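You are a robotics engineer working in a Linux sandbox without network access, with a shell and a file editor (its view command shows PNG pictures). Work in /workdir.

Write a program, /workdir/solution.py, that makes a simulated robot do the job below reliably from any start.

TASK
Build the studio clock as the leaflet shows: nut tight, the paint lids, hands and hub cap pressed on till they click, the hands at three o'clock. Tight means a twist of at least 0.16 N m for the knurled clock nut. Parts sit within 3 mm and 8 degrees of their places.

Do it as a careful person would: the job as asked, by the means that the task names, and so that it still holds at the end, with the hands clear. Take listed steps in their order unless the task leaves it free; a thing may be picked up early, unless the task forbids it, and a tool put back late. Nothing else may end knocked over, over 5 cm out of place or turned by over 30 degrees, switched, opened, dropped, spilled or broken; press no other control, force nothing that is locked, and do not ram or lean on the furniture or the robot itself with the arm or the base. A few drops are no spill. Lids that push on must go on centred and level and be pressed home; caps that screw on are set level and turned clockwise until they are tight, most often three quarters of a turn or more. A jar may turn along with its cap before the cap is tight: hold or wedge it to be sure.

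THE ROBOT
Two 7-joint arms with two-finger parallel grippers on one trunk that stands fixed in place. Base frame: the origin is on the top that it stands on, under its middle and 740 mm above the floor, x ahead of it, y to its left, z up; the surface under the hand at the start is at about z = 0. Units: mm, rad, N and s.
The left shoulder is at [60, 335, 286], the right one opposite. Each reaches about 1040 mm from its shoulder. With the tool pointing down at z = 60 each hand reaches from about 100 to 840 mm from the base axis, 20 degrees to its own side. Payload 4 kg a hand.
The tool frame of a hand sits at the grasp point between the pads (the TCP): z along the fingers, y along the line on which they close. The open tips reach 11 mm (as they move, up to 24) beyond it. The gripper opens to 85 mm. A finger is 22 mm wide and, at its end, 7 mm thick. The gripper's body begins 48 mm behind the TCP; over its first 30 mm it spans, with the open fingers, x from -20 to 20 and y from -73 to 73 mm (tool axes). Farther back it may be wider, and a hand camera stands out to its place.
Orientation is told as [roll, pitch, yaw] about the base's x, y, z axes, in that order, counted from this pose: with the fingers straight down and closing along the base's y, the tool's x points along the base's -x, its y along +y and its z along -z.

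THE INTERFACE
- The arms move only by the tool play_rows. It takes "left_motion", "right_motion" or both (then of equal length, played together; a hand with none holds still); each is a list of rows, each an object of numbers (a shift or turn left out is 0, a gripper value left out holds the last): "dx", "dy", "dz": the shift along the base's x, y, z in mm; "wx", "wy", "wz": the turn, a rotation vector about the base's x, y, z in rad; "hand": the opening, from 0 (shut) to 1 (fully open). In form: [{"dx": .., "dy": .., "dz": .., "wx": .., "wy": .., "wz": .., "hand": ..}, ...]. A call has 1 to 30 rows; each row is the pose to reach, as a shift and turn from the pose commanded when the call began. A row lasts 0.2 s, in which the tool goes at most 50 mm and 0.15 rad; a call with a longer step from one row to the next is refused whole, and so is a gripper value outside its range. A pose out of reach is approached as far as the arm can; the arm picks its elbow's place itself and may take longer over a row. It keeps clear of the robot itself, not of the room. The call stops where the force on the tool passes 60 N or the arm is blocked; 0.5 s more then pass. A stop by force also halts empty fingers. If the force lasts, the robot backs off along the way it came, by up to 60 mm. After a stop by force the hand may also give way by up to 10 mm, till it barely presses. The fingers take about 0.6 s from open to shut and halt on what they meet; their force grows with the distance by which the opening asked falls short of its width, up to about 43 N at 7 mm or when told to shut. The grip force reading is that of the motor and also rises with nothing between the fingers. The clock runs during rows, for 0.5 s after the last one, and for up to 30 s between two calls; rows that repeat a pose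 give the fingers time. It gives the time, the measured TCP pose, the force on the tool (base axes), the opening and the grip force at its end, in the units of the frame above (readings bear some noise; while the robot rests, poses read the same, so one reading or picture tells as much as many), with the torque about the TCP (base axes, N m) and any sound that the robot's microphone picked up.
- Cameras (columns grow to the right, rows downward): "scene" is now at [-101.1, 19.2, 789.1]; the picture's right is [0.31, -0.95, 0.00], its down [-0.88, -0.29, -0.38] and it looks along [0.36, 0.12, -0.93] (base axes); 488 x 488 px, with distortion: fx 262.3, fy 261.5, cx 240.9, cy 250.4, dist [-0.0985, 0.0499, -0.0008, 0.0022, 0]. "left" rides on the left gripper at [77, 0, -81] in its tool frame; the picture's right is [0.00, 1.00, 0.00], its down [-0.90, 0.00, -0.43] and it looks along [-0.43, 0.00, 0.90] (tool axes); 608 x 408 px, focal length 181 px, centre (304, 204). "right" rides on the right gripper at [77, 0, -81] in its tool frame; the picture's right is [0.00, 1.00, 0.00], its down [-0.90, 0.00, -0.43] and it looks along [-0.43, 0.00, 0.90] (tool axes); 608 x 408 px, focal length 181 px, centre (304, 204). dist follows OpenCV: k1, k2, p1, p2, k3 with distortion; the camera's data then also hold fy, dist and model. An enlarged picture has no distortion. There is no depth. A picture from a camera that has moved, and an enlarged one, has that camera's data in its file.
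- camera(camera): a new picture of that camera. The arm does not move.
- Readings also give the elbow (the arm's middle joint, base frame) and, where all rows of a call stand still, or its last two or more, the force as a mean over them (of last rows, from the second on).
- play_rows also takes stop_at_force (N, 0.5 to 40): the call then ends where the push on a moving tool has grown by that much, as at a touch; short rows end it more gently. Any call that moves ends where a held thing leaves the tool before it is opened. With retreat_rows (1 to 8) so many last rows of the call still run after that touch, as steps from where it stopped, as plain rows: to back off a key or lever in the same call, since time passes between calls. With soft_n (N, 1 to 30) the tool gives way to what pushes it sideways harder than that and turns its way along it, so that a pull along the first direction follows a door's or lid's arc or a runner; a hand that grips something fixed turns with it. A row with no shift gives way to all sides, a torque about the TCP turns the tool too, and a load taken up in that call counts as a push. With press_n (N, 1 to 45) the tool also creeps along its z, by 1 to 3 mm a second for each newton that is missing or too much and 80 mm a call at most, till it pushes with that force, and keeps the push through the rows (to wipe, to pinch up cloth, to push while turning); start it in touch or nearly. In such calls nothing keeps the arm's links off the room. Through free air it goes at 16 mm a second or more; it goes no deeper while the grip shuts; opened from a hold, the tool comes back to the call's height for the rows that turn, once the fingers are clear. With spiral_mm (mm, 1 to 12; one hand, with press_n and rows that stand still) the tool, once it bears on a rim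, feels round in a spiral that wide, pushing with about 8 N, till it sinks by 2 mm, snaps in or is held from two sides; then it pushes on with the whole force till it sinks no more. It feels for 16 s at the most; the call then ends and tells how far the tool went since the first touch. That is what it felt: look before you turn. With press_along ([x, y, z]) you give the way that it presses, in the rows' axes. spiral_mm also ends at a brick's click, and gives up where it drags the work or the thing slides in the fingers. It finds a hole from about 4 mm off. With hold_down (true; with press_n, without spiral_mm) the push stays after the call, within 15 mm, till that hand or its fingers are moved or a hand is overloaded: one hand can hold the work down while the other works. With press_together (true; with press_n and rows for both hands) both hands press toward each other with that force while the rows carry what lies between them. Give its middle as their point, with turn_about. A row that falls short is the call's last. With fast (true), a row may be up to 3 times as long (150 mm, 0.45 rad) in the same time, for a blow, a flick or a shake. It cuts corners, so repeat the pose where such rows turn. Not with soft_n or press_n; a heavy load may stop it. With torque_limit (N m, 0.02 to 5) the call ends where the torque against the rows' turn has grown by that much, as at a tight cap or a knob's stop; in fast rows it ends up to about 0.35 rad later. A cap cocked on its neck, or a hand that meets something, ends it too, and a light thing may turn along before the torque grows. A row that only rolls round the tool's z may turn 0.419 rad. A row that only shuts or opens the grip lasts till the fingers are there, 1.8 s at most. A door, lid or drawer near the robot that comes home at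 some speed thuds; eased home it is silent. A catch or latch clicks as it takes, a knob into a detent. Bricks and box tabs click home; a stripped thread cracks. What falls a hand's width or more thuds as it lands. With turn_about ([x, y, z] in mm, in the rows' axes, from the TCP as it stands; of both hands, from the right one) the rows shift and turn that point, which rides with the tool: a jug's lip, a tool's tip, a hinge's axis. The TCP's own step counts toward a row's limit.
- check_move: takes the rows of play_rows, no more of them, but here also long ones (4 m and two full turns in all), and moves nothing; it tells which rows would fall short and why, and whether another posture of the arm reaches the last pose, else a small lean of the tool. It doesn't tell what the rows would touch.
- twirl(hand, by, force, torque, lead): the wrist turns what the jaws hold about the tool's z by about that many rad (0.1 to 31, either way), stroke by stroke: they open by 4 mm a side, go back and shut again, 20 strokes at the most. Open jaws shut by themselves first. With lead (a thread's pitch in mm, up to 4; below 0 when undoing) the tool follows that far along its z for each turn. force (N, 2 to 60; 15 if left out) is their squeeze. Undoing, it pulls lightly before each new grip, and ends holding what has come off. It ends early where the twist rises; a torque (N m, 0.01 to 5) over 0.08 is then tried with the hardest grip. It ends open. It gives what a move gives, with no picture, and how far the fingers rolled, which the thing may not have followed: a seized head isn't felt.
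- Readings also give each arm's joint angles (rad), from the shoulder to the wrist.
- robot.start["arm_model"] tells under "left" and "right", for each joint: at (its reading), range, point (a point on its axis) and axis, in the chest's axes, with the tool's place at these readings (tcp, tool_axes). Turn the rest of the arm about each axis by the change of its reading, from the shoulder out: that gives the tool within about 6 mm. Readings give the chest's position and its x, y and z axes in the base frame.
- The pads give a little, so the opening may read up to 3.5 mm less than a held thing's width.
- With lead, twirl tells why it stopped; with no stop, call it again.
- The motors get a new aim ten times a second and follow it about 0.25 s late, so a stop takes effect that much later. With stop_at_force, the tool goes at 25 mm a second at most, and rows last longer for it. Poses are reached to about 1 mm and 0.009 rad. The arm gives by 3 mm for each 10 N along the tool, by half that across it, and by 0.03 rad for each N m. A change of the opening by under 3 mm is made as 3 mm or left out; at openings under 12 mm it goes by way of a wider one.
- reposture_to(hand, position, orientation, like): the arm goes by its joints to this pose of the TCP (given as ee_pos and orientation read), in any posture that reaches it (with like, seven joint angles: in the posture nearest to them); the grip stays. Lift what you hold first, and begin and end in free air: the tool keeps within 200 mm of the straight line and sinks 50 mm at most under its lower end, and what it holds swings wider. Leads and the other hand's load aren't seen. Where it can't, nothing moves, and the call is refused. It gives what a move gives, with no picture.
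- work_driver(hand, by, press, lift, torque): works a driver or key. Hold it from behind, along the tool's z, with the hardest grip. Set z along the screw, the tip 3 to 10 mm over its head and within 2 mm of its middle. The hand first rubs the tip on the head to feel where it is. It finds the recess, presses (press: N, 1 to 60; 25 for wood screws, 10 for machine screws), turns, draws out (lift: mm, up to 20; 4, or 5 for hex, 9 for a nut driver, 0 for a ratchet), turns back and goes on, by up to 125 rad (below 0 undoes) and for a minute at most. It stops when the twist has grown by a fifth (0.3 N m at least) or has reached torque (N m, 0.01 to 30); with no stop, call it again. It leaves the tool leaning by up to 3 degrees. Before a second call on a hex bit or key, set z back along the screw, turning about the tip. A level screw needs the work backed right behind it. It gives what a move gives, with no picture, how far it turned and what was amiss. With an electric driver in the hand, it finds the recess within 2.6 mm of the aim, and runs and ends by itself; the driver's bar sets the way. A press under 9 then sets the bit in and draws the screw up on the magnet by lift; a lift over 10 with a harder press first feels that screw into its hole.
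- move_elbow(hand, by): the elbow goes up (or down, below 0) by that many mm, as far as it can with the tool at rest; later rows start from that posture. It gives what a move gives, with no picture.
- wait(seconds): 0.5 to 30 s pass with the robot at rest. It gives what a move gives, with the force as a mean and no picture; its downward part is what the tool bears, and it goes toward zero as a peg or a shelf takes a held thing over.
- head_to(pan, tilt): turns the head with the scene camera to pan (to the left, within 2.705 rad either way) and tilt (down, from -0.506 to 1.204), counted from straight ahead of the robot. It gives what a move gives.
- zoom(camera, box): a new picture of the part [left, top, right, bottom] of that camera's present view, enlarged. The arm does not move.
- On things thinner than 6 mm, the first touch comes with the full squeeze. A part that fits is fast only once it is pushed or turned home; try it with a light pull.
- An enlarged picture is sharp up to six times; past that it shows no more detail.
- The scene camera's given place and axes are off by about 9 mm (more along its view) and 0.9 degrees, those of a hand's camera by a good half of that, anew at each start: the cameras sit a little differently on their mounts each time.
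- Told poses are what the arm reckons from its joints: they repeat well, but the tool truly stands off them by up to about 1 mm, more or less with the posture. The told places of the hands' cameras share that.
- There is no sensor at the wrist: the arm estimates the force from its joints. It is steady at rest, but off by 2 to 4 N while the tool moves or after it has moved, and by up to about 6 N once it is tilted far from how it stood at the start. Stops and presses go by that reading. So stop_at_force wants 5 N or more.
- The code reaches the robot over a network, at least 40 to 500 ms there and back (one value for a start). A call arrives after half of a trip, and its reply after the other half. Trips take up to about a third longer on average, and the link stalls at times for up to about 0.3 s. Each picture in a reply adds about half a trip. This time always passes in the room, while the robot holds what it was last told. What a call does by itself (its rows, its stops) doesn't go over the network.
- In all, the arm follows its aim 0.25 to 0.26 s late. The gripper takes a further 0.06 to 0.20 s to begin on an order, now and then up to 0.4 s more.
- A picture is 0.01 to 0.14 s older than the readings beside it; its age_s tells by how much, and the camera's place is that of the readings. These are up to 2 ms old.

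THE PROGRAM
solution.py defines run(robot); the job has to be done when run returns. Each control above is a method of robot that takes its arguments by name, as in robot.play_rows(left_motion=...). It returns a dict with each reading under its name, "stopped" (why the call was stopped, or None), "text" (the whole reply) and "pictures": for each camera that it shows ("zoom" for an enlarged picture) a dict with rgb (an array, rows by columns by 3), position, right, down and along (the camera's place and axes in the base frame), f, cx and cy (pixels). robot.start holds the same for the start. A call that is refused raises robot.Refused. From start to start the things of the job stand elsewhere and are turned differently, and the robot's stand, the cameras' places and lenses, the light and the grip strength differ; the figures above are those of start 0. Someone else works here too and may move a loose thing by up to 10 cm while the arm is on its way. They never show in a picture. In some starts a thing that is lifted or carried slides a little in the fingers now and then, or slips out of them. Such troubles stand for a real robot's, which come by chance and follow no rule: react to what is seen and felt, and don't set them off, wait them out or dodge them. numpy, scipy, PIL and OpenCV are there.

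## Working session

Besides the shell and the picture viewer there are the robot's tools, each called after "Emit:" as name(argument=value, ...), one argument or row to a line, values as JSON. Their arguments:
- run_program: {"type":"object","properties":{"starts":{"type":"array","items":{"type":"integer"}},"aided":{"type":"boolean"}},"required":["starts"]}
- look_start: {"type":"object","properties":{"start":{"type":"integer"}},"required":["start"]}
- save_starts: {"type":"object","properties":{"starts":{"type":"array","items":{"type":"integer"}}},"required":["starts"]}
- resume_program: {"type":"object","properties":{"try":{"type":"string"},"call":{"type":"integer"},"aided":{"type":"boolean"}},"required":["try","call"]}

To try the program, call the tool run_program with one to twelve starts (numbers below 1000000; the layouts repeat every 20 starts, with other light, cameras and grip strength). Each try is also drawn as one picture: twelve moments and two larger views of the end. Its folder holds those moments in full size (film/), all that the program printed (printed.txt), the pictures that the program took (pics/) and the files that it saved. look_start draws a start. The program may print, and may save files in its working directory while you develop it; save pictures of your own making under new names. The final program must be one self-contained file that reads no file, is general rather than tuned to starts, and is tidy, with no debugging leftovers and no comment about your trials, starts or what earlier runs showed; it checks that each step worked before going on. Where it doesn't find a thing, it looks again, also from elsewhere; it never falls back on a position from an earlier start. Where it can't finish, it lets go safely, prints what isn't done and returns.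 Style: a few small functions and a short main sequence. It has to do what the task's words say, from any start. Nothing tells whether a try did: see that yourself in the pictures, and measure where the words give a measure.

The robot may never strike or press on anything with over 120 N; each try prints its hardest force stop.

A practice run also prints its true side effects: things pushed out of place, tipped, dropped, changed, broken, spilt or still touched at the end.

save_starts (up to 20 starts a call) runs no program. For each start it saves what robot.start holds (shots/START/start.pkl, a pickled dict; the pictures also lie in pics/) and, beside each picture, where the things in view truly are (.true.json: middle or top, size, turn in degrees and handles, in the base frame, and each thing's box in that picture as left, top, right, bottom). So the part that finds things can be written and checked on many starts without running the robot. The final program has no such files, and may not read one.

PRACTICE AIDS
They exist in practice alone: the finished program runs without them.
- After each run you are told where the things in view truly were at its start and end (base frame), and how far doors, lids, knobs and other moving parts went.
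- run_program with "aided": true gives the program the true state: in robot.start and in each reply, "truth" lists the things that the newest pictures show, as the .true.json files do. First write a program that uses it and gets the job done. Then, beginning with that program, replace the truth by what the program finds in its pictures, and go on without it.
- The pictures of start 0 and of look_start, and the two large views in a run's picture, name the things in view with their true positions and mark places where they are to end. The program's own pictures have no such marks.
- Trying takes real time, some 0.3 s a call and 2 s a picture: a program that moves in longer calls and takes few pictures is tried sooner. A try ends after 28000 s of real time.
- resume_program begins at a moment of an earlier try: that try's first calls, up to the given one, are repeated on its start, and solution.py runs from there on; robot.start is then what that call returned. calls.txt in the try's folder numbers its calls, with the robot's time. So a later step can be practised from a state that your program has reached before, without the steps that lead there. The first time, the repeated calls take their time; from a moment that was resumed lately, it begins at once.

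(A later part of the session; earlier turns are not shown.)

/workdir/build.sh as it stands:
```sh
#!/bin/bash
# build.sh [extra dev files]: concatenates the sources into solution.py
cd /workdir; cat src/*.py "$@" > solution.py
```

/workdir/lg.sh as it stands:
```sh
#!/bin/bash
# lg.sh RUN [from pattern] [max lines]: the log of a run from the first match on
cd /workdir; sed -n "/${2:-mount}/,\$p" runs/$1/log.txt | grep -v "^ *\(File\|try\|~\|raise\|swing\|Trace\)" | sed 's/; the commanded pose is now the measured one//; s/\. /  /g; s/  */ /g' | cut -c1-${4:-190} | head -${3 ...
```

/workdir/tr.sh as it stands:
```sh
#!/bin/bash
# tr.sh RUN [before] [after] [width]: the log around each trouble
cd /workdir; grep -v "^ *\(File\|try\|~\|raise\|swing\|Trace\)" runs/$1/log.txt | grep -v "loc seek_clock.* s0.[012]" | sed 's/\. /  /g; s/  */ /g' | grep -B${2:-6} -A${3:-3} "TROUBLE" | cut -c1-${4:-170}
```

```bash
cd /workdir && for r in 060_start88 060_start89 060_start113; do echo == $r; sed -n '/mount gasket/,/mount palette/p' runs/$r/log.txt | grep "measure\|crossing\|lower\|grip\|move \|check_hold\|refind" | head -13 | sed 's/; the commanded pose is now the measured one//; s/\. /  /g; s/  */ /g' | cut -c1-150; done; echo; for r in runs/060_start{80,81,84,85,86,90,91,93} runs/059_start7?; do sed -n '/mount gasket/,/hover/p' $r/log.txt | grep "lower\|grip" | sed 's/\. /  /g; s/  */ /g; s/F\[.*\]//' | cut -c1-100 | tr '\n' ' '; echo; done
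```

```text
== 060_start88
 refind True 1.00 [199.29 -54.67 16 -0.66 0 ]
 loc measure v19 s0.66 [198.69 -55.01 16.23 -0.66 0 ] d [-0.6 -0.35 0.23] 0.0
 crossing [199.27 -54.82 15.29]
 lower -0.2 [199.35 -55.47 10.58 -0.02 0 ] F[ 0.4 -0.8 0.9] o41.6 
 grip 22 -> [199.45 -55.37 10.68 -0.02 0 ] F[ 0.4 -1 1.4] o22.8 
 move stopped in row [199.8 -55.55 71.4 -0.02 0 ] F[ 0.7 -1.3 0.1] o21.7 stopped in row 2 (right hand): the held thing left the tool q[ 0.34 0.64 -1.0
 !! TROUBLE the right arm was stopped: stopped in row 2 (right hand): the held thing left the tool
 loc check_hold v20 s0.12 [196.35 -55.71 75.99 -0.66 0.13] d [-3.26 -0.18 0 ] 0.0
 refind True 1.00 [199.41 -56.49 16 -0.66 0 ]
 loc measure v28 s0.61 [199.29 -55.84 15.52 -0.66 0 ] d [-0.12 0.64 -0.48] 0.0
 crossing [199.43 -56.17 15.77]
 lower -0.1 [199.4 -55.65 11.2 -3.16 0 ] F[ 2 -0.5 1.2] o40.2 
 grip 22 -> [199.5 -55.55 11.5 -3.16 0 ] F[ 1.9 -0.6 1.8] o23.4 
== 060_start89
 refind True 1.00 [228.32 17.51 16 1.69 0 ]
 loc measure v19 s0.65 [228.5 16.88 16.01 1.69 0 ] d [ 0.18 -0.63 0.01] 0.0
 crossing [228.33 17.19 15.75]
 lower 0.0 [228.7 16.53 11.26 -3.11 0 ] F[-1.3 1.7 -1 ] o41.7 
 grip 22 -> [228.8 16.66 11.56 -3.11 0 ] F[-1.4 1.6 -0.4] o21.6 
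 move stopped in row [227.75 17.2 88.28 -3.11 0 ] F[-0.4 2.1 -0.3] o21.3 stopped in row 3 (right hand): the held thing left the tool q[ 0.92 0.47 -0.2
 !! TROUBLE the right arm was stopped: stopped in row 3 (right hand): the held thing left the tool
 loc check_hold v20 s0.00 [228.66 13.59 92.45 1.64 0.16] d [ 1.35 -3.6 0 ] 0.0
 refind True 0.99 [227.87 16.21 16 1.69 0 ]
 loc measure v28 s0.55 [228.24 15.47 16.43 1.69 0 ] d [ 0.37 -0.74 0.43] 0.0
 crossing [227.89 15.84 15.89]
 lower -0.6 [228.05 15.05 10.78 -3.11 -0 ] F[3 1.9 0.8] o41.2 
 grip 22 -> [228.05 15.05 10.88 -3.11 -0 ] F[3.1 1.9 1.2] o23.5 
== 060_start113
 refind True 0.98 [239.03 439.68 16 -0.58 0 ]
 loc measure v14 s0.62 [238.39 439.2 13.71 -0.58 0 ] d [-0.64 -0.47 -2.29] 0.0
 crossing [238.99 439.41 14.47]
 lower -0.0 [238.46 439.16 10.18 3.13 -0.2 ] F[-0.2 0.8 0.8] o41.3 
 grip 22 -> [238.36 439.06 10.38 3.13 -0.2 ] F[0.1 0.6 0.7] o20.6 
 move stopped in row [239.1 439.04 81.41 3.13 -0.2 ] F[ 0.9 0.1 -1.1] o21.3 stopped in row 2 (left hand): the held thing left the tool q[-0.67 0.31 -0
 !! TROUBLE the left arm was stopped: stopped in row 2 (left hand): the held thing left the tool
 loc check_hold v15 s0.02 [237.78 441.93 85.68 -0.67 0.38] d [-2.1 2.92 0 ] 0.0
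 refind True 0.99 [238.86 438.59 16 -0.58 0 ]
 loc measure v23 s0.58 [238.08 438.02 13.85 -0.58 0 ] d [-0.78 -0.57 -2.15] 0.0
 crossing [238.82 438.29 14.8 ]
 lower -0.1 [237.9 437.95 10.21 3.13 -0.2 ] F[0.1 0.2 0.5] o41.3 
 grip 22 -> [237.9 437.95 10.41 3.13 -0.2 ] F[0 0.2 1.1] o23.4 

 lower -0.3 [240.12 -10.15 10.89 -3.14 0 ]  o41.5   grip 22 -> [240.22 -10.05 11.19 -3.14 0 ]  o22.8  
 lower -0.3 [228.8 -41.2 10.7 -3.18 0 ]  o41.2   grip 22 -> [228.8 -41.2 11.2 -3.18 0 ]  o22.9  
 lower -0.1 [128.9 104.85 11.4 -3.17 0 ]  o41.1   grip 22 -> [128.9 104.95 11.7 -3.17 0 ]  o22.4  
 lower -0.5 [225.4 38.6 9.7 0.06 0 ]  o41.2   grip 22 -> [225.5 38.7 10 0.06 0 ]  o23.6  
 lower -0.1 [171.89 6.02 10.76 -0.08 -0 ]  o41.1   grip 22 -> [171.89 6.02 10.96 -0.08 -0 ]  o23.7  
 lower -0.3 [158 125.3 10.56 0 0 ]  o41.6   grip 22 -> [158 125.3 10.76 0 0 ]  o22.8  
 lower 0.0 [239.87 40.8 10.57 -3.14 0 ]  o40.8   grip 22 -> [239.97 40.9 10.97 -3.14 0 ]  o23.1  
 lower -0.7 [239.26 440.58 10.1 3.15 -0.2 ]  o41.6   grip 22 -> [239.26 440.58 10.2 3.15 -0.2 ]  o23.2  
 lower -0.2 [239.6 -59.45 11.1 -0.01 0 ]  o41.2   grip 22 -> [239.7 -59.45 11.2 -0.01 0 ]  o23.5  
 lower -0.3 [238.3 440.03 9.91 3.13 -0.2 ]  o41.6   grip 22 -> [238.4 440.03 10.31 3.13 -0.2 ]  o18.7   grip 36 -> [238.3 440.03 10.31 3.13 -0.2 ]  o35.9   lower -0.3 [237.9 440.22 9.86 3.13 -0.32]  o40.8   grip 22 -> [237.9 440.22 9.96 3.13 -0.32]  o23.1  
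 lower 0.0 [215.43 51.5 10.97 -3.18 -0 ]  o41.2   grip 22 -> [215.43 51.6 11.37 -3.18 -0 ]  o22.4  
 lower 0.4 [217.55 57.62 11.58 -3.17 0 ]  o41.2   grip 22 -> [217.65 57.72 11.98 -3.17 0 ]  o23.5  
 lower -0.1 [240.65 40.32 10.08 3.14 0 ]  o41.1   grip 22 -> [240.87 40.22 10.47 3.14 0 ]  o22.6  
 lower -0.4 [214.4 64.68 10.76 -3.09 0 ]  o41.0   grip 22 -> [214.4 64.8 11.06 -3.09 0 ]  o22.0  
 lower -0.3 [217.95 -59.72 11.58 -0 0 ]  o41.4   grip 22 -> [217.85 -59.72 11.98 -0 0 ]  o22.6  
 lower -0.0 [152.99 -14.18 10.16 -3.1 0 ]  o41.2   grip 22 -> [152.96 -14.03 10.47 -3.1 0 ]  o22.9  
```

```bash
cd /workdir
./build.sh && python3 tmp/lint.py | grep -v "place_"; cp solution.py tmp/clean_063.py; ./build.sh dev/trace.py
```

```text
long search 25
long spot 25
1775 lines
```

Emit:
run_program(
  starts=[102,107,112,114,115,116,117,118,119,103,133,105],
)

```text
start 102: the program ran to its end; ended at 1117 s after 686 calls; force stops 0; side effects: none; picture: runs/063_start102/film.png
truly, at the start (base frame, mm): clock back middle [290.0, 256.0, 15.0], turned 140.0 degrees; clock movement middle [569.0, -76.0, 31.0], turned -99.0 degrees; rubber gasket middle [240.0, 40.0, 17.0], turned -90.0 degrees; wooden palette middle [259.0, 558.0, 34.0], turned -12.0 degrees; brass washer middle [290.0, 40.0, 17.0], turned -90.0 degrees; knurled clock nut middle [337.0, 40.0, 13.0], turned -90.0 degrees; yellow paint lid middle [220.0, -52.0, 11.0], turned -110.0 degrees; orange paint lid middle [181.0, -171.0, 11.0], turned 54.0 degrees; red paint lid middle [229.0, -106.0, 11.0], turned -160.0 degrees; pink paint lid middle [367.0, -51.0, 11.0], turned -89.0 degrees; purple paint lid middle [259.0, -177.0, 11.0], turned 125.0 degrees; blue paint lid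 middle [356.0, -132.0, 11.0], turned -94.0 degrees; teal paint lid middle [269.0, -39.0, 11.0], turned 31.0 degrees; green paint lid middle [462.0, -66.0, 11.0], turned -91.0 degrees; brown paint lid middle [113.0, -41.0, 11.0], turned -38.0 degrees; black paint lid middle [400.0, -124.0, 11.0], turned -54.0 degrees
truly, at the end (base frame, mm): wooden palette middle [262.0, 238.0, 26.0], turned 32.0 degrees; brass washer middle [293.0, 257.0, 31.0], turned -149.0 degrees; knurled clock nut middle [293.0, 257.0, 36.0], turned 172.0 degrees; yellow paint lid middle [250.0, 325.0, 36.0], turned -108.0 degrees; orange paint lid middle [290.0, 337.0, 36.0], turned 56.0 degrees; red paint lid middle [330.0, 328.0, 36.0], turned -144.0 degrees; pink paint lid middle [361.0, 299.0, 36.0], turned -28.0 degrees; purple paint lid middle [373.0, 260.0, 36.0], turned 66.0 degrees; blue paint lid middle [363.0, 219.0, 36.0], turned -81.0 degrees; teal paint lid middle [335.0, 189.0, 36.0], turned 2.0 degrees; green paint lid middle [295.0, 177.0, 36.0], turned -60.0 degrees; brown paint lid middle [255.0, 186.0, 36.0], turned 99.0 degrees; black paint lid middle [225.0, 215.0, 36.0], turned -22.0 degrees; grey paint lid middle [213.0, 254.0, 36.0], turned 75.0 degrees; white paint lid middle [222.0, 295.0, 36.0], turned -100.0 degrees; short clock hand middle [304.0, 264.0, 48.0], turned 32.0 degrees
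built 20 cpu 106

start 107: the program ran to its end; ended at 1230 s after 718 calls; force stops 0; side effects: none; picture: runs/063_start107/film.png
truly, at the start (base frame, mm): clock back middle [267.0, 279.0, 15.0], turned -109.0 degrees; clock movement middle [507.0, -45.0, 31.0], turned 142.0 degrees; rubber gasket middle [132.0, 53.0, 17.0], turned -88.0 degrees; wooden palette middle [337.0, 547.0, 34.0], turned 1.0 degrees; brass washer middle [182.0, 54.0, 17.0], turned -88.0 degrees; knurled clock nut middle [184.0, 11.0, 13.0], turned 110.0 degrees; yellow paint lid middle [167.0, -40.0, 11.0], turned -164.0 degrees; orange paint lid middle [100.0, -83.0, 11.0], turned -95.0 degrees; red paint lid middle [430.0, -146.0, 11.0], turned 70.0 degrees; pink paint lid middle [486.0, 36.0, 11.0], turned -3.0 degrees; purple paint lid middle [338.0, -201.0, 11.0], turned 21.0 degrees; blue paint lid middle [351.0, -123.0, 11.0], turned -78.0 degrees; teal paint lid middle [226.0, -62.0, 11.0], turned -56.0 degrees; green paint lid middle [346.0, -53.0, 11.0], turned -104.0 degrees; brown paint lid middle [258.0, -126.0, 11.0], turned -4.0 degrees; black paint lid middle [431.0, -57.0, 11.0], turned -126.0 degrees
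truly, at the end (base frame, mm): clock movement middle [273.0, 277.0, 35.0], turned -106.0 degrees; wooden palette middle [278.0, 313.0, 26.0], turned -107.0 degrees; brass washer middle [267.0, 279.0, 31.0], turned 177.0 degrees; knurled clock nut middle [267.0, 279.0, 36.0], turned 94.0 degrees; yellow paint lid middle [344.0, 256.0, 36.0], turned -121.0 degrees; orange paint lid middle [322.0, 221.0, 36.0], turned -21.0 degrees; red paint lid middle [286.0, 201.0, 36.0], turned 26.0 degrees; pink paint lid middle [244.0, 202.0, 36.0], turned -65.0 degrees; purple paint lid middle [209.0, 224.0, 36.0], turned 19.0 degrees; blue paint lid middle [190.0, 261.0, 36.0], turned -6.0 degrees; teal paint lid middle [191.0, 302.0, 36.0], turned -72.0 degrees; green paint lid middle [213.0, 337.0, 36.0], turned -116.0 degrees; brown paint lid middle [249.0, 357.0, 36.0], turned -80.0 degrees; black paint lid middle [291.0, 356.0, 36.0], turned -128.0 degrees; grey paint lid middle [326.0, 334.0, 36.0], turned -73.0 degrees; white paint lid middle [346.0, 297.0, 36.0], turned -114.0 degrees
built 20 cpu 109

start 112: the program ran to its end; ended at 1271 s after 704 calls; force stops 0; side effects: none; picture: runs/063_start112/film.png
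truly, at the start (base frame, mm): clock back middle [202.0, 125.0, 15.0], turned 81.0 degrees; clock movement middle [438.0, 49.0, 31.0], turned 22.0 degrees; rubber gasket middle [240.0, -60.0, 17.0], turned -90.0 degrees; wooden palette middle [286.0, 411.0, 34.0], turned 8.0 degrees; brass washer middle [290.0, -60.0, 17.0], turned -90.0 degrees; knurled clock nut middle [348.0, -67.0, 13.0], turned -75.0 degrees; yellow paint lid middle [187.0, -37.0, 11.0], turned -120.0 degrees; orange paint lid middle [207.0, -299.0, 11.0], turned -74.0 degrees; red paint lid middle [299.0, -324.0, 11.0], turned 47.0 degrees; pink paint lid middle [372.0, -155.0, 11.0], turned -98.0 degrees; purple paint lid middle [225.0, -197.0, 11.0], turned -166.0 degrees; blue paint lid middle [322.0, -242.0, 11.0], turned -110.0 degrees; teal paint lid middle [306.0, -149.0, 11.0], turned -82.0 degrees; green paint lid middle [535.0, -120.0, 11.0], turned -20.0 degrees; brown paint lid middle [69.0, -143.0, 11.0], turned -75.0 degrees; black paint lid middle [457.0, -185.0, 11.0], turned -100.0 degrees
truly, at the end (base frame, mm): wooden palette middle [196.0, 142.0, 26.0], turned -57.0 degrees; brass washer middle [215.0, 112.0, 31.0], turned 17.0 degrees; knurled clock nut middle [215.0, 112.0, 36.0], turned -88.0 degrees; yellow paint lid middle [282.0, 155.0, 36.0], turned -88.0 degrees; orange paint lid middle [295.0, 116.0, 36.0], turned -102.0 degrees; red paint lid middle [286.0, 75.0, 36.0], turned 65.0 degrees; pink paint lid middle [259.0, 45.0, 36.0], turned -81.0 degrees; purple paint lid middle [219.0, 32.0, 36.0], turned -149.0 degrees; blue paint lid middle [179.0, 41.0, 36.0], turned -108.0 degrees; teal paint lid middle [148.0, 68.0, 36.0], turned -80.0 degrees;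 green paint lid middle [135.0, 108.0, 36.0], turned -17.0 degrees; brown paint lid middle [144.0, 148.0, 36.0], turned 138.0 degrees; black paint lid middle [172.0, 179.0, 36.0], turned -158.0 degrees; grey paint lid middle [211.0, 192.0, 36.0], turned -136.0 degrees; white paint lid middle [252.0, 183.0, 36.0], turned -139.0 degrees; short clock hand middle [222.0, 101.0, 48.0], turned -58.0 degrees
built 20 cpu 103

start 114: the program ran to its end; ended at 1269 s after 743 calls; force stops 0; side effects: none; picture: runs/063_start114/film.png
truly, at the start (base frame, mm): clock back middle [333.0, 261.0, 15.0], turned -33.0 degrees; clock movement middle [554.0, -65.0, 31.0], turned 72.0 degrees; rubber gasket middle [216.0, 52.0, 17.0], turned -92.0 degrees; wooden palette middle [389.0, 578.0, 34.0], turned -6.0 degrees; brass washer middle [266.0, 50.0, 17.0], turned -92.0 degrees; knurled clock nut middle [317.0, 61.0, 13.0], turned 143.0 degrees; yellow paint lid middle [136.0, 0.0, 11.0], turned 25.0 degrees; orange paint lid middle [265.0, -259.0, 11.0], turned -22.0 degrees; red paint lid middle [276.0, -204.0, 11.0], turned 101.0 degrees; pink paint lid middle [253.0, -47.0, 11.0], turned -105.0 degrees; purple paint lid middle [325.0, -152.0, 11.0], turned -85.0 degrees; blue paint lid middle [409.0, -82.0, 11.0], turned -86.0 degrees; teal paint lid middle [319.0, -37.0, 11.0], turned -86.0 degrees; green paint lid middle [459.0, -32.0, 11.0], turned -108.0 degrees; brown paint lid middle [153.0, -68.0, 11.0], turned 39.0 degrees; black paint lid middle [359.0, -104.0, 11.0], turned -27.0 degrees
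truly, at the end (base frame, mm): wooden palette middle [309.0, 288.0, 26.0], turned -52.0 degrees; brass washer middle [331.0, 260.0, 31.0], turned -142.0 degrees; knurled clock nut middle [331.0, 259.0, 36.0], turned 74.0 degrees; yellow paint lid middle [394.0, 309.0, 36.0], turned 48.0 degrees; orange paint lid middle [410.0, 271.0, 36.0], turned -89.0 degrees; red paint lid middle [405.0, 230.0, 36.0], turned 169.0 degrees; pink paint lid middle [381.0, 197.0, 36.0], turned -52.0 degrees; purple paint lid middle [343.0, 180.0, 36.0], turned -133.0 degrees; blue paint lid middle [302.0, 185.0, 36.0], turned -61.0 degrees; teal paint lid middle [268.0, 210.0, 36.0], turned -92.0 degrees; green paint lid middle [252.0, 248.0, 36.0], turned -70.0 degrees; brown paint lid middle [257.0, 289.0, 36.0], turned 17.0 degrees; black paint lid middle [281.0, 322.0, 36.0], turned -19.0 degrees; grey paint lid middle [319.0, 339.0, 36.0], turned 139.0 degrees; white paint lid middle [360.0, 334.0, 36.0], turned -91.0 degrees; short clock hand middle [339.0, 249.0, 48.0], turned -51.0 degrees
#629 hour hand is not where it was
built 20 cpu 111

start 115: the program ran to its end; ended at 701 s after 371 calls; force stops 0; side effects: none; picture: runs/063_start115/film.png
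truly, at the start (base frame, mm): clock back middle [266.0, 281.0, 15.0], turned 168.0 degrees; clock movement middle [512.0, -130.0, 31.0], turned -149.0 degrees; rubber gasket middle [218.0, 58.0, 17.0], turned -92.0 degrees; wooden palette middle [306.0, 560.0, 34.0], turned 7.0 degrees; brass washer middle [268.0, 56.0, 17.0], turned -92.0 degrees; knurled clock nut middle [315.0, 55.0, 13.0], turned -92.0 degrees; yellow paint lid middle [152.0, -86.0, 11.0], turned -10.0 degrees; orange paint lid middle [359.0, -223.0, 11.0], turned 70.0 degrees; red paint lid middle [342.0, -173.0, 11.0], turned 68.0 degrees; pink paint lid middle [350.0, -66.0, 11.0], turned -85.0 degrees; purple paint lid middle [225.0, -279.0, 11.0], turned 23.0 degrees; blue paint lid middle [231.0, -45.0, 11.0], turned 50.0 degrees; teal paint lid middle [295.0, -37.0, 11.0], turned -97.0 degrees; green paint lid middle [431.0, -36.0, 11.0], turned -68.0 degrees; brown paint lid middle [279.0, -159.0, 11.0], turned -78.0 degrees; black paint lid middle [512.0, -43.0, 11.0], turned -114.0 degrees
truly, at the end (base frame, mm): clock back middle [267.0, 283.0, 15.0], turned 153.0 degrees; clock movement middle [264.0, 278.0, 35.0], turned 153.0 degrees; wooden palette middle [299.0, 267.0, 26.0], turned 153.0 degrees; brass washer middle [267.0, 283.0, 31.0], turned -13.0 degrees; knurled clock nut middle [267.0, 283.0, 36.0], turned -95.0 degrees; yellow paint lid middle [152.0, -86.0, 11.0], turned -10.0 degrees; red paint lid middle [187.0, 278.0, 36.0], turned 147.0 degrees; pink paint lid middle [196.0, 319.0, 36.0], turned -141.0 degrees; purple paint lid middle [225.0, -279.0, 11.0], turned 23.0 degrees; blue paint lid middle [231.0, -45.0, 11.0], turned 50.0 degrees; teal paint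 lid middle [295.0, -37.0, 11.0], turned -97.0 degrees; brown paint lid middle [279.0, -159.0, 11.0], turned -78.0 degrees; black paint lid middle [512.0, -43.0, 11.0], turned -114.0 degrees; white paint lid middle [294.0, -78.0, 11.0], turned -85.0 degrees; short clock hand middle [363.0, 55.0, 12.0], turned -92.0 degrees; long clock hand middle [410.0, 53.0, 12.0], turned 178.0 degrees
#359 right arm was stopped: fell short
#361 right arm was stopped: fell short
#363 right arm was stopped: fell short
#365 right arm was stopped: fell short
#367 right arm was stopped: fell short
#369 right arm was stopped: fell short
Stopped: the right arm was stopped: fell short. Not fitted: red lid, orange lid, yellow lid, green lid, teal lid, blue lid, purple lid, white lid, grey lid, black lid, brown lid, hour hand, minute hand, hub cap
#371 right arm was stopped: fell short
built 6 cpu 82

start 116: the program ran to its end; ended at 1425 s after 850 calls; force stops 0; side effects: none; picture: runs/063_start116/film.png
truly, at the start (base frame, mm): clock back middle [320.0, 275.0, 15.0], turned 160.0 degrees; clock movement middle [594.0, -90.0, 31.0], turned -40.0 degrees; rubber gasket middle [240.0, 40.0, 17.0], turned -90.0 degrees; wooden palette middle [247.0, 574.0, 34.0], turned -22.0 degrees; brass washer middle [290.0, 40.0, 17.0], turned -90.0 degrees; knurled clock nut middle [336.0, 51.0, 13.0], turned -37.0 degrees; yellow paint lid middle [210.0, -108.0, 11.0], turned -91.0 degrees; orange paint lid middle [105.0, -195.0, 11.0], turned 42.0 degrees; red paint lid middle [226.0, -195.0, 11.0], turned -119.0 degrees; pink paint lid middle [256.0, -65.0, 11.0], turned -102.0 degrees; purple paint lid middle [277.0, -182.0, 11.0], turned 168.0 degrees;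 blue paint lid middle [476.0, -111.0, 11.0], turned -98.0 degrees; teal paint lid middle [351.0, -80.0, 11.0], turned -93.0 degrees; green paint lid middle [434.0, -35.0, 11.0], turned -109.0 degrees; black paint lid middle [378.0, -171.0, 11.0], turned 119.0 degrees; grey paint lid middle [523.0, -222.0, 11.0], turned 111.0 degrees
truly, at the end (base frame, mm): wooden palette middle [322.0, 310.0, 26.0], turned -94.0 degrees; knurled clock nut middle [319.0, 274.0, 36.0], turned -121.0 degrees; yellow paint lid middle [399.0, 269.0, 36.0], turned -3.0 degrees; orange paint lid middle [386.0, 230.0, 36.0], turned 60.0 degrees; red paint lid middle [355.0, 203.0, 36.0], turned -79.0 degrees; pink paint lid middle [314.0, 195.0, 36.0], turned -61.0 degrees; purple paint lid middle [275.0, 208.0, 36.0], turned -177.0 degrees; blue paint lid middle [248.0, 239.0, 36.0], turned -102.0 degrees; teal paint lid middle [240.0, 280.0, 36.0], turned -82.0 degrees; green paint lid middle [253.0, 319.0, 36.0], turned -79.0 degrees; brown paint lid middle [71.0, -37.0, 11.0], turned -134.0 degrees; black paint lid middle [325.0, 354.0, 36.0], turned -74.0 degrees; grey paint lid middle [364.0, 341.0, 36.0], turned 137.0 degrees; white paint lid middle [391.0, 310.0, 36.0], turned -49.0 degrees; short clock hand middle [385.0, 42.0, 12.0], turned -90.0 degrees; long clock hand middle [432.0, 41.0, 12.0], turned -180.0 degrees
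#91 left arm  row 3 (left hand): held thing left tool; commanded
#429 orange lid is not where it was
#464 left arm  row 13 (left hand): held thing left tool; commande
#663 left arm  row 9 (left hand): held thing left tool; commanded
#745 brown lid is not where it was
#782 brown lid is not where it was
#822 brown lid is not where it was
#830 brown lid is not where it was
#838 brown lid is not where it was
#846 brown lid is not where it was
Stopped: the brown lid is not where it was. Not fitted: brown lid, hour hand, minute hand, hub cap
built 16 cpu 168

start 117: the program ran to its end; ended at 1174 s after 721 calls; force stops 0; side effects: none; picture: runs/063_start117/film.png
truly, at the start (base frame, mm): clock back middle [359.0, 284.0, 15.0], turned -109.0 degrees; clock movement middle [497.0, -110.0, 31.0], turned 34.0 degrees; rubber gasket middle [214.0, 65.0, 17.0], turned -87.0 degrees; wooden palette middle [293.0, 563.0, 34.0], turned 1.0 degrees; brass washer middle [264.0, 68.0, 17.0], turned -87.0 degrees; knurled clock nut middle [321.0, 83.0, 13.0], turned -28.0 degrees; yellow paint lid middle [223.0, -30.0, 11.0], turned -103.0 degrees; orange paint lid middle [162.0, -129.0, 11.0], turned 114.0 degrees; red paint lid middle [355.0, -180.0, 11.0], turned 17.0 degrees; pink paint lid middle [353.0, -26.0, 11.0], turned -89.0 degrees; purple paint lid middle [323.0, -257.0, 11.0], turned 27.0 degrees; blue paint lid middle [340.0, -89.0, 11.0], turned -94.0 degrees; teal paint lid middle [310.0, -21.0, 11.0], turned -93.0 degrees; green paint lid middle [395.0, -42.0, 11.0], turned -72.0 degrees; brown paint lid middle [94.0, 61.0, 11.0], turned 21.0 degrees; black paint lid middle [420.0, -100.0, 11.0], turned -116.0 degrees
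truly, at the end (base frame, mm): clock back middle [357.0, 284.0, 15.0], turned -42.0 degrees; wooden palette middle [330.0, 308.0, 26.0], turned -42.0 degrees; brass washer middle [356.0, 284.0, 31.0], turned -118.0 degrees; knurled clock nut middle [357.0, 284.0, 36.0], turned -59.0 degrees; yellow paint lid middle [410.0, 343.0, 36.0], turned -11.0 degrees; orange paint lid middle [433.0, 309.0, 36.0], turned 132.0 degrees; red paint lid middle [435.0, 267.0, 36.0], turned -10.0 degrees; pink paint lid middle [416.0, 230.0, 36.0], turned -72.0 degrees; purple paint lid middle [381.0, 208.0, 36.0], turned -29.0 degrees; blue paint lid middle [340.0, 206.0, 36.0], turned -61.0 degrees; teal paint lid middle [303.0, 225.0, 36.0], turned -134.0 degrees; green paint lid middle [280.0, 260.0, 36.0], turned -9.0 degrees; brown paint lid middle [278.0, 301.0, 36.0], turned 85.0 degrees; black paint lid middle [297.0, 338.0, 36.0], turned -114.0 degrees; grey paint lid middle [332.0, 360.0, 36.0], turned 75.0 degrees; white paint lid middle [373.0, 362.0, 36.0], turned 59.0 degrees
built 20 cpu 106

start 118: the program ran to its end; ended at 1322 s after 762 calls; force stops 0; side effects: none; picture: runs/063_start118/film.png
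truly, at the start (base frame, mm): clock back middle [186.0, 149.0, 15.0], turned 15.0 degrees; clock movement middle [430.0, 174.0, 31.0], turned 146.0 degrees; rubber gasket middle [218.0, -60.0, 17.0], turned -91.0 degrees; wooden palette middle [340.0, 423.0, 34.0], turned -7.0 degrees; brass washer middle [268.0, -61.0, 17.0], turned -91.0 degrees; knurled clock nut middle [244.0, -10.0, 11.0], turned 149.0 degrees; yellow paint lid middle [162.0, -78.0, 11.0], turned 61.0 degrees; orange paint lid middle [200.0, -161.0, 11.0], turned -109.0 degrees; red paint lid middle [224.0, -274.0, 11.0], turned 75.0 degrees; pink paint lid middle [339.0, -142.0, 11.0], turned 25.0 degrees; purple paint lid middle [285.0, -327.0, 11.0], turned 157.0 degrees; blue paint lid middle [362.0, -214.0, 11.0], turned -138.0 degrees; teal paint lid middle [263.0, -142.0, 11.0], turned -93.0 degrees; green paint lid middle [472.0, -148.0, 11.0], turned -62.0 degrees; brown paint lid middle [251.0, -212.0, 11.0], turned -112.0 degrees; black paint lid middle [422.0, -151.0, 11.0], turned 18.0 degrees
truly, at the end (base frame, mm): clock movement middle [181.0, 152.0, 35.0], turned 38.0 degrees; wooden palette middle [156.0, 125.0, 26.0], turned 38.0 degrees; brass washer middle [185.0, 148.0, 31.0], turned 5.0 degrees; knurled clock nut middle [185.0, 147.0, 36.0], turned 146.0 degrees; yellow paint lid middle [136.0, 211.0, 36.0], turned -5.0 degrees; orange paint lid middle [174.0, 227.0, 36.0], turned -177.0 degrees; red paint lid middle [215.0, 222.0, 36.0], turned 112.0 degrees; pink paint lid middle [248.0, 197.0, 36.0], turned 33.0 degrees; purple paint lid middle [264.0, 159.0, 36.0], turned -165.0 degrees; blue paint lid middle [259.0, 117.0, 36.0], turned -130.0 degrees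; teal paint lid middle [234.0, 84.0, 36.0], turned -145.0 degrees; green paint lid middle [196.0, 68.0, 36.0], turned -55.0 degrees; brown paint lid middle [155.0, 73.0, 36.0], turned -59.0 degrees; black paint lid middle [122.0, 98.0, 36.0], turned 26.0 degrees; grey paint lid middle [106.0, 136.0, 36.0], turned -45.0 degrees; white paint lid middle [111.0, 178.0, 36.0], turned -70.0 degrees
#138 fingers found no room beside palette
#205 fingers found no room beside nut
built 20 cpu 122

start 119: the program ran to its end; ended at 1259 s after 712 calls; force stops 0; side effects: none; picture: runs/063_start119/film.png
truly, at the start (base frame, mm): clock back middle [267.0, 210.0, 15.0], turned 40.0 degrees; clock movement middle [431.0, -142.0, 31.0], turned -102.0 degrees; rubber gasket middle [153.0, -14.0, 17.0], turned -87.0 degrees; wooden palette middle [217.0, 524.0, 34.0], turned 5.0 degrees; knurled clock nut middle [250.0, -9.0, 13.0], turned -87.0 degrees; yellow paint lid middle [160.0, -101.0, 11.0], turned 69.0 degrees; orange paint lid middle [180.0, -261.0, 11.0], turned -130.0 degrees; red paint lid middle [303.0, -230.0, 11.0], turned 45.0 degrees; pink paint lid middle [304.0, -92.0, 11.0], turned -87.0 degrees; purple paint lid middle [330.0, -284.0, 11.0], turned 64.0 degrees; blue paint lid middle [173.0, -156.0, 11.0], turned -64.0 degrees; teal paint lid middle [260.0, -121.0, 11.0], turned -76.0 degrees; green paint lid middle [363.0, -97.0, 11.0], turned -93.0 degrees; brown paint lid middle [-29.0, -110.0, 11.0], turned 41.0 degrees; black paint lid middle [340.0, -163.0, 11.0], turned -97.0 degrees; grey paint lid middle [256.0, -336.0, 11.0], turned 151.0 degrees
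truly, at the end (base frame, mm): clock back middle [269.0, 209.0, 15.0], turned -104.0 degrees; wooden palette middle [277.0, 244.0, 26.0], turned -104.0 degrees; brass washer middle [269.0, 208.0, 31.0], turned 15.0 degrees; knurled clock nut middle [269.0, 209.0, 36.0], turned 179.0 degrees; yellow paint lid middle [346.0, 190.0, 36.0], turned -20.0 degrees; orange paint lid middle [326.0, 153.0, 36.0], turned -130.0 degrees; red paint lid middle [291.0, 132.0, 36.0], turned 61.0 degrees; pink paint lid middle [249.0, 131.0, 36.0], turned -56.0 degrees; purple paint lid middle [213.0, 151.0, 36.0], turned 80.0 degrees; blue paint lid middle [192.0, 187.0, 36.0], turned -48.0 degrees; teal paint lid middle [191.0, 228.0, 36.0], turned -74.0 degrees; green paint lid middle [211.0, 265.0, 36.0], turned -66.0 degrees; brown paint lid middle [247.0, 286.0, 36.0], turned -168.0 degrees; black paint lid middle [288.0, 287.0, 36.0], turned -29.0 degrees; grey paint lid middle [324.0, 267.0, 36.0], turned 122.0 degrees; white paint lid middle [346.0, 231.0, 36.0], turned -109.0 degrees
built 20 cpu 104

start 103: the program ran to its end; ended at 1359 s after 720 calls; force stops 0; side effects: none; picture: runs/063_start103/film.png
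truly, at the start (base frame, mm): clock back middle [301.0, 399.0, 15.0], turned 156.0 degrees; clock movement middle [10.0, 132.0, 31.0], turned 55.0 degrees; rubber gasket middle [190.0, 190.0, 17.0], turned -90.0 degrees; wooden palette middle [197.0, 714.0, 34.0], turned 18.0 degrees; brass washer middle [240.0, 190.0, 17.0], turned -90.0 degrees; knurled clock nut middle [287.0, 190.0, 13.0], turned -90.0 degrees; yellow paint lid middle [186.0, 94.0, 11.0], turned -78.0 degrees; orange paint lid middle [78.0, 32.0, 11.0], turned -49.0 degrees; red paint lid middle [355.0, 10.0, 11.0], turned 81.0 degrees; pink paint lid middle [303.0, 108.0, 11.0], turned -90.0 degrees; purple paint lid middle [219.0, -33.0, 11.0], turned -10.0 degrees; blue paint lid middle [309.0, 57.0, 11.0], turned -53.0 degrees; teal paint lid middle [262.0, 102.0, 11.0], turned -97.0 degrees; green paint lid middle [345.0, 106.0, 11.0], turned -93.0 degrees; brown paint lid middle [153.0, 22.0, 11.0], turned -96.0 degrees; black paint lid middle [440.0, 51.0, 11.0], turned -116.0 degrees
truly, at the end (base frame, mm): clock back middle [266.0, 464.0, 15.0], turned 118.0 degrees; clock movement middle [261.0, 462.0, 35.0], turned 118.0 degrees; wooden palette middle [282.0, 432.0, 26.0], turned 118.0 degrees; brass washer middle [266.0, 465.0, 31.0], turned -77.0 degrees; knurled clock nut middle [266.0, 464.0, 36.0], turned -71.0 degrees; orange paint lid middle [186.0, 467.0, 36.0], turned -36.0 degrees; red paint lid middle [198.0, 506.0, 36.0], turned 78.0 degrees; purple paint lid middle [269.0, 544.0, 36.0], turned 18.0 degrees; blue paint lid middle [308.0, 531.0, 36.0], turned 4.0 degrees; teal paint lid middle [336.0, 501.0, 36.0], turned -128.0 degrees; green paint lid middle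 [346.0, 461.0, 36.0], turned -140.0 degrees; brown paint lid middle [333.0, 421.0, 36.0], turned 52.0 degrees; black paint lid middle [303.0, 393.0, 36.0], turned -133.0 degrees; grey paint lid middle [263.0, 384.0, 36.0], turned -51.0 degrees; white paint lid middle [223.0, 396.0, 36.0], turned -73.0 degrees; short clock hand middle [260.0, 476.0, 48.0], turned 118.0 degrees
The minute hand does not seem to be in its place.
built 20 cpu 113

start 133: the program ran to its end; ended at 1220 s after 754 calls; force stops 0; side effects: none; picture: runs/063_start133/film.png
truly, at the start (base frame, mm): clock back middle [249.0, 640.0, 15.0], turned 121.0 degrees; clock movement middle [560.0, 211.0, 31.0], turned 54.0 degrees; rubber gasket middle [240.0, 440.0, 17.0], turned -90.0 degrees; wooden palette middle [283.0, 969.0, 34.0], turned 17.0 degrees; brass washer middle [290.0, 440.0, 17.0], turned -90.0 degrees; knurled clock nut middle [341.0, 410.0, 13.0], turned -82.0 degrees; orange paint lid middle [164.0, 207.0, 11.0], turned 106.0 degrees; red paint lid middle [254.0, 182.0, 11.0], turned -168.0 degrees; pink paint lid middle [360.0, 357.0, 11.0], turned -96.0 degrees; purple paint lid middle [206.0, 269.0, 11.0], turned 118.0 degrees; blue paint lid middle [449.0, 291.0, 11.0], turned 102.0 degrees; teal paint lid middle [193.0, 361.0, 11.0], turned -119.0 degrees; green paint lid middle [408.0, 358.0, 11.0], turned -90.0 degrees; brown paint lid middle [158.0, 311.0, 11.0], turned 24.0 degrees; black paint lid middle [477.0, 344.0, 11.0], turned -78.0 degrees; grey paint lid middle [393.0, 299.0, 11.0], turned -60.0 degrees
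truly, at the end (base frame, mm): clock back middle [249.0, 640.0, 15.0], turned 22.0 degrees; wooden palette middle [215.0, 626.0, 26.0], turned 22.0 degrees; brass washer middle [249.0, 640.0, 31.0], turned -69.0 degrees; knurled clock nut middle [249.0, 640.0, 36.0], turned -31.0 degrees; yellow paint lid middle [218.0, 714.0, 36.0], turned 178.0 degrees; pink paint lid middle [323.0, 670.0, 36.0], turned 32.0 degrees; purple paint lid middle [328.0, 629.0, 36.0], turned 125.0 degrees; blue paint lid middle [312.0, 591.0, 36.0], turned 79.0 degrees; teal paint lid middle [279.0, 566.0, 36.0], turned -7.0 degrees; green paint lid middle [238.0, 560.0, 36.0], turned -112.0 degrees; brown paint lid middle [200.0, 576.0, 36.0], turned -134.0 degrees; black paint lid middle [175.0, 609.0, 36.0], turned -70.0 degrees; grey paint lid middle [169.0, 650.0, 36.0], turned -18.0 degrees; short clock hand middle [261.0, 644.0, 48.0], turned 22.0 degrees; long clock hand middle [241.0, 660.0, 56.0], turned 21.0 degrees; brass hub cap middle [249.0, 640.0, 66.0], turned -7.0 degrees
built 20 cpu 102

start 105: the program ran to its end; ended at 1331 s after 783 calls; force stops 1, the hardest at 72 N; side effects: none; picture: runs/063_start105/film.png
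truly, at the start (base frame, mm): clock back middle [297.0, 248.0, 15.0], turned -64.0 degrees; clock movement middle [496.0, -143.0, 31.0], turned 103.0 degrees; rubber gasket middle [226.0, 38.0, 17.0], turned -87.0 degrees; wooden palette middle [275.0, 524.0, 34.0], turned -7.0 degrees; brass washer middle [275.0, 41.0, 17.0], turned -87.0 degrees; knurled clock nut middle [337.0, 2.0, 13.0], turned -110.0 degrees; yellow paint lid middle [110.0, 11.0, 11.0], turned 61.0 degrees; orange paint lid middle [155.0, -96.0, 11.0], turned -77.0 degrees; red paint lid middle [253.0, -46.0, 11.0], turned 73.0 degrees; pink paint lid middle [368.0, -50.0, 11.0], turned -91.0 degrees; purple paint lid middle [375.0, -201.0, 11.0], turned 38.0 degrees; blue paint lid middle [370.0, -151.0, 11.0], turned 2.0 degrees; teal paint lid middle [303.0, -50.0, 11.0], turned -99.0 degrees; green paint lid middle [414.0, -52.0, 11.0], turned -93.0 degrees; brown paint lid middle [282.0, -178.0, 11.0], turned 65.0 degrees; black paint lid middle [485.0, -78.0, 11.0], turned -96.0 degrees
truly, at the end (base frame, mm): wooden palette middle [266.0, 234.0, 26.0], turned 22.0 degrees; brass washer middle [300.0, 246.0, 31.0], turned -133.0 degrees; knurled clock nut middle [300.0, 247.0, 36.0], turned -151.0 degrees; yellow paint lid middle [270.0, 321.0, 36.0], turned 53.0 degrees; orange paint lid middle [311.0, 326.0, 36.0], turned -10.0 degrees; red paint lid middle [349.0, 310.0, 36.0], turned 79.0 degrees; pink paint lid middle [374.0, 277.0, 36.0], turned -25.0 degrees; purple paint lid middle [379.0, 235.0, 36.0], turned -1.0 degrees; blue paint lid middle [362.0, 197.0, 36.0], turned 38.0 degrees; teal paint lid middle [329.0, 173.0, 36.0], turned -78.0 degrees; green paint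 lid middle [288.0, 168.0, 36.0], turned -132.0 degrees; brown paint lid middle [250.0, 184.0, 36.0], turned 57.0 degrees; black paint lid middle [225.0, 217.0, 36.0], turned -89.0 degrees; grey paint lid middle [220.0, 258.0, 36.0], turned -169.0 degrees; white paint lid middle [237.0, 296.0, 36.0], turned 27.0 degrees; short clock hand middle [312.0, 252.0, 48.0], turned 22.0 degrees
#673 left arm  row 3 (left hand): force on tool passed its limit 
built 20 cpu 138
```

```bash
cd /workdir
./lg.sh 063_start115 "mount red" 24 330; echo; ./tr.sh 063_start105 12 10 170
```

```text
 mount red lid #338 t648
 bring red lid #338 t648
 take red lid #338 t648
 choose 0.8 right [ 340.77 -171.58 9.17 -2.62 0 ] [186.4 279.06 33.15 -1.26 0 ] final True 
 refind True 0.94 [ 341.21 -171.83 0.42 0 0 ]
 choose 0.8 right [ 341.21 -171.83 9.42 -2.62 0 ] [186.4 279.06 33.15 -1.26 0 ] final True 
 loc measure v100 s0.80 [ 342.06 -171.62 1.43 0 0 ] d [0.84 0.21 1.01] 0.0
 crossing [ 341.27 -171.92 -0.19]
 lower 0.1 [ 341.38 -171.47 8.88 -2.62 -0 ] F[ 0.4 -2.4 -0.1] o35.1 
 grip 0 -> [ 341.48 -171.37 9.08 -2.62 -0 ] F[ 0.6 -2.5 0.1] o23.5 
 hover right red lid #348 t666
 loc check_hold v101 s0.52 [187.51 279.1 76.11 77.58 0 ] d [ 0.52 -0.03 0 ] 0.0
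 held v102 s0.58 [ 0.01 0.51 -0.33] [-0 0.01 -0 ]
 loc sight_clock v103 s0.94 [266.27 282.84 0.33 152.7 0.12] d [-0.04 0.07 0.37] 0.0
 insert right red lid #351 t671
 lower -0.3 [186.01 279.75 35.48 -1.27 -0 ] F[ 1.8 -1.1 0.9] o23.5 
 press 17 None [185.72 280.25 34.13 -1.27 0.01] F[ 1.1 -3 15 ] o23.5 
 press 25 None [185.57 280.28 33.25 -1.27 0.01] F[ 0.7 -2.8 23.4] o23.5 heard: snap
 press 1.5 None [185.32 279.07 33.15 -1.26 0.01] F[ 0.9 -1.3 2.7] o23.5 
 grip 30 -> [185.12 278.67 31.05 -1.26 0.01] F[ 0.5 -2 -0.3] o30.0 
 move fell short [185.12 278.6 79.65 -1.26 0.01] F[ 0.5 0.5 -2.9] o30.0 right hand out of reach, approached as far as the arm can: row 2 (row 2: the arm would meet the other arm; short by 8.0 mm and 0.0 rad) q[ 1.41 0.92 0.1 1.08 -0.09 1.15 0.58]
 move fell short [185.02 278.6 79.65 -1.26 0.01] F[ 0.5 0.5 -3 ] o30.0 right hand out of reach, approached as far as the arm can: row 1 (row 1: the arm would meet the other arm; short by 10.0 mm and 0.0 rad) q[ 1.41 0.92 0.1 1.08 -0.09 1.15 0.58]
 !! TROUBLE the right arm was stopped: fell short
 recover red lid #359 t690

 mount hub cap #658 t1089
 bring hub cap #658 t1089
 take hub cap #658 t1089
 choose 2.8 right [515.46 65.54 1.64 0.26 -0.1 ] [299.52 248.27 62.79 -1.71 -0.1 ] final True 
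 refind True 0.50 [513.91 68.46 0 0 0 ]
 choose 2.4 right [514.13 68.46 1.7 0 -0.1 ] [299.52 248.27 62.79 -1.71 -0.1 ] final True 
 loc measure v193 s0.44 [515.36 68.07 -0.85 0 0 ] d [ 1.45 -0.39 -0.85] 0.0
 crossing [513.91 68.27 1.25]
 tumbled v194 v195 0.64 [509.56 65.37 6.37] axis [ 0.82 0.56 -0.1 ]
 choose_righting 9.5 left [510.08 65.72 0.6 3.74 -0.6 ] [ 308.37 -269.06 -5.47 2.62 0.8 ]
 move fell short [510.99 65.75 52.23 3.77 -0.47] F[-17.1 -0.7 29 ] o26.4 q[ 0.16 0.95 -0.25 1.26 -0.21 1.21 -0.86]
 move stopped in row [530.06 65.1 70.63 3.77 -0.46] F[-6.8 1.4 11.4] o26.4 stops so far: 1, the hardest at 72 N | stopped in row 3 (left hand): the force on the tool pass
 !! TROUBLE the left arm was stopped: stopped in row 3 (left hand): the force on the tool passed its limit at 72 N (the readings are from after the stop); the commanded p
 recover hub cap #673 t1129
 move fell short [527.76 65.12 84.2 3.77 -0.52] F[-2 3 3.5] o26.4 stops so far: 1, the hardest at 72 N q[ 0.17 0.99 -0.24 1.07 -0.21 1.42 -0.9 ]
 bring hub cap #674 t1130
 take hub cap #674 t1130
 choose 2.6 left [514.13 68.46 1.7 0 -0.1 ] [299.38 248.63 62.79 2.48 -0.1 ] final True 
 refind True 0.70 [513.24 66.75 0 0 0 ]
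 choose 0.7 left [513.45 66.81 1.7 0.26 -0.1 ] [299.38 248.63 62.79 2.48 -0.1 ] final True 
 loc measure v196 s0.55 [515.65 67.82 -0.81 0 0 ] d [ 2.41 1.06 -0.81] 0.0
 crossing [513.15 67.01 2.97]
 tumbled v197 v198 0.74 [517.43 70.25 7.2 ] axis [-0.84 -0.54 -0.08]
```

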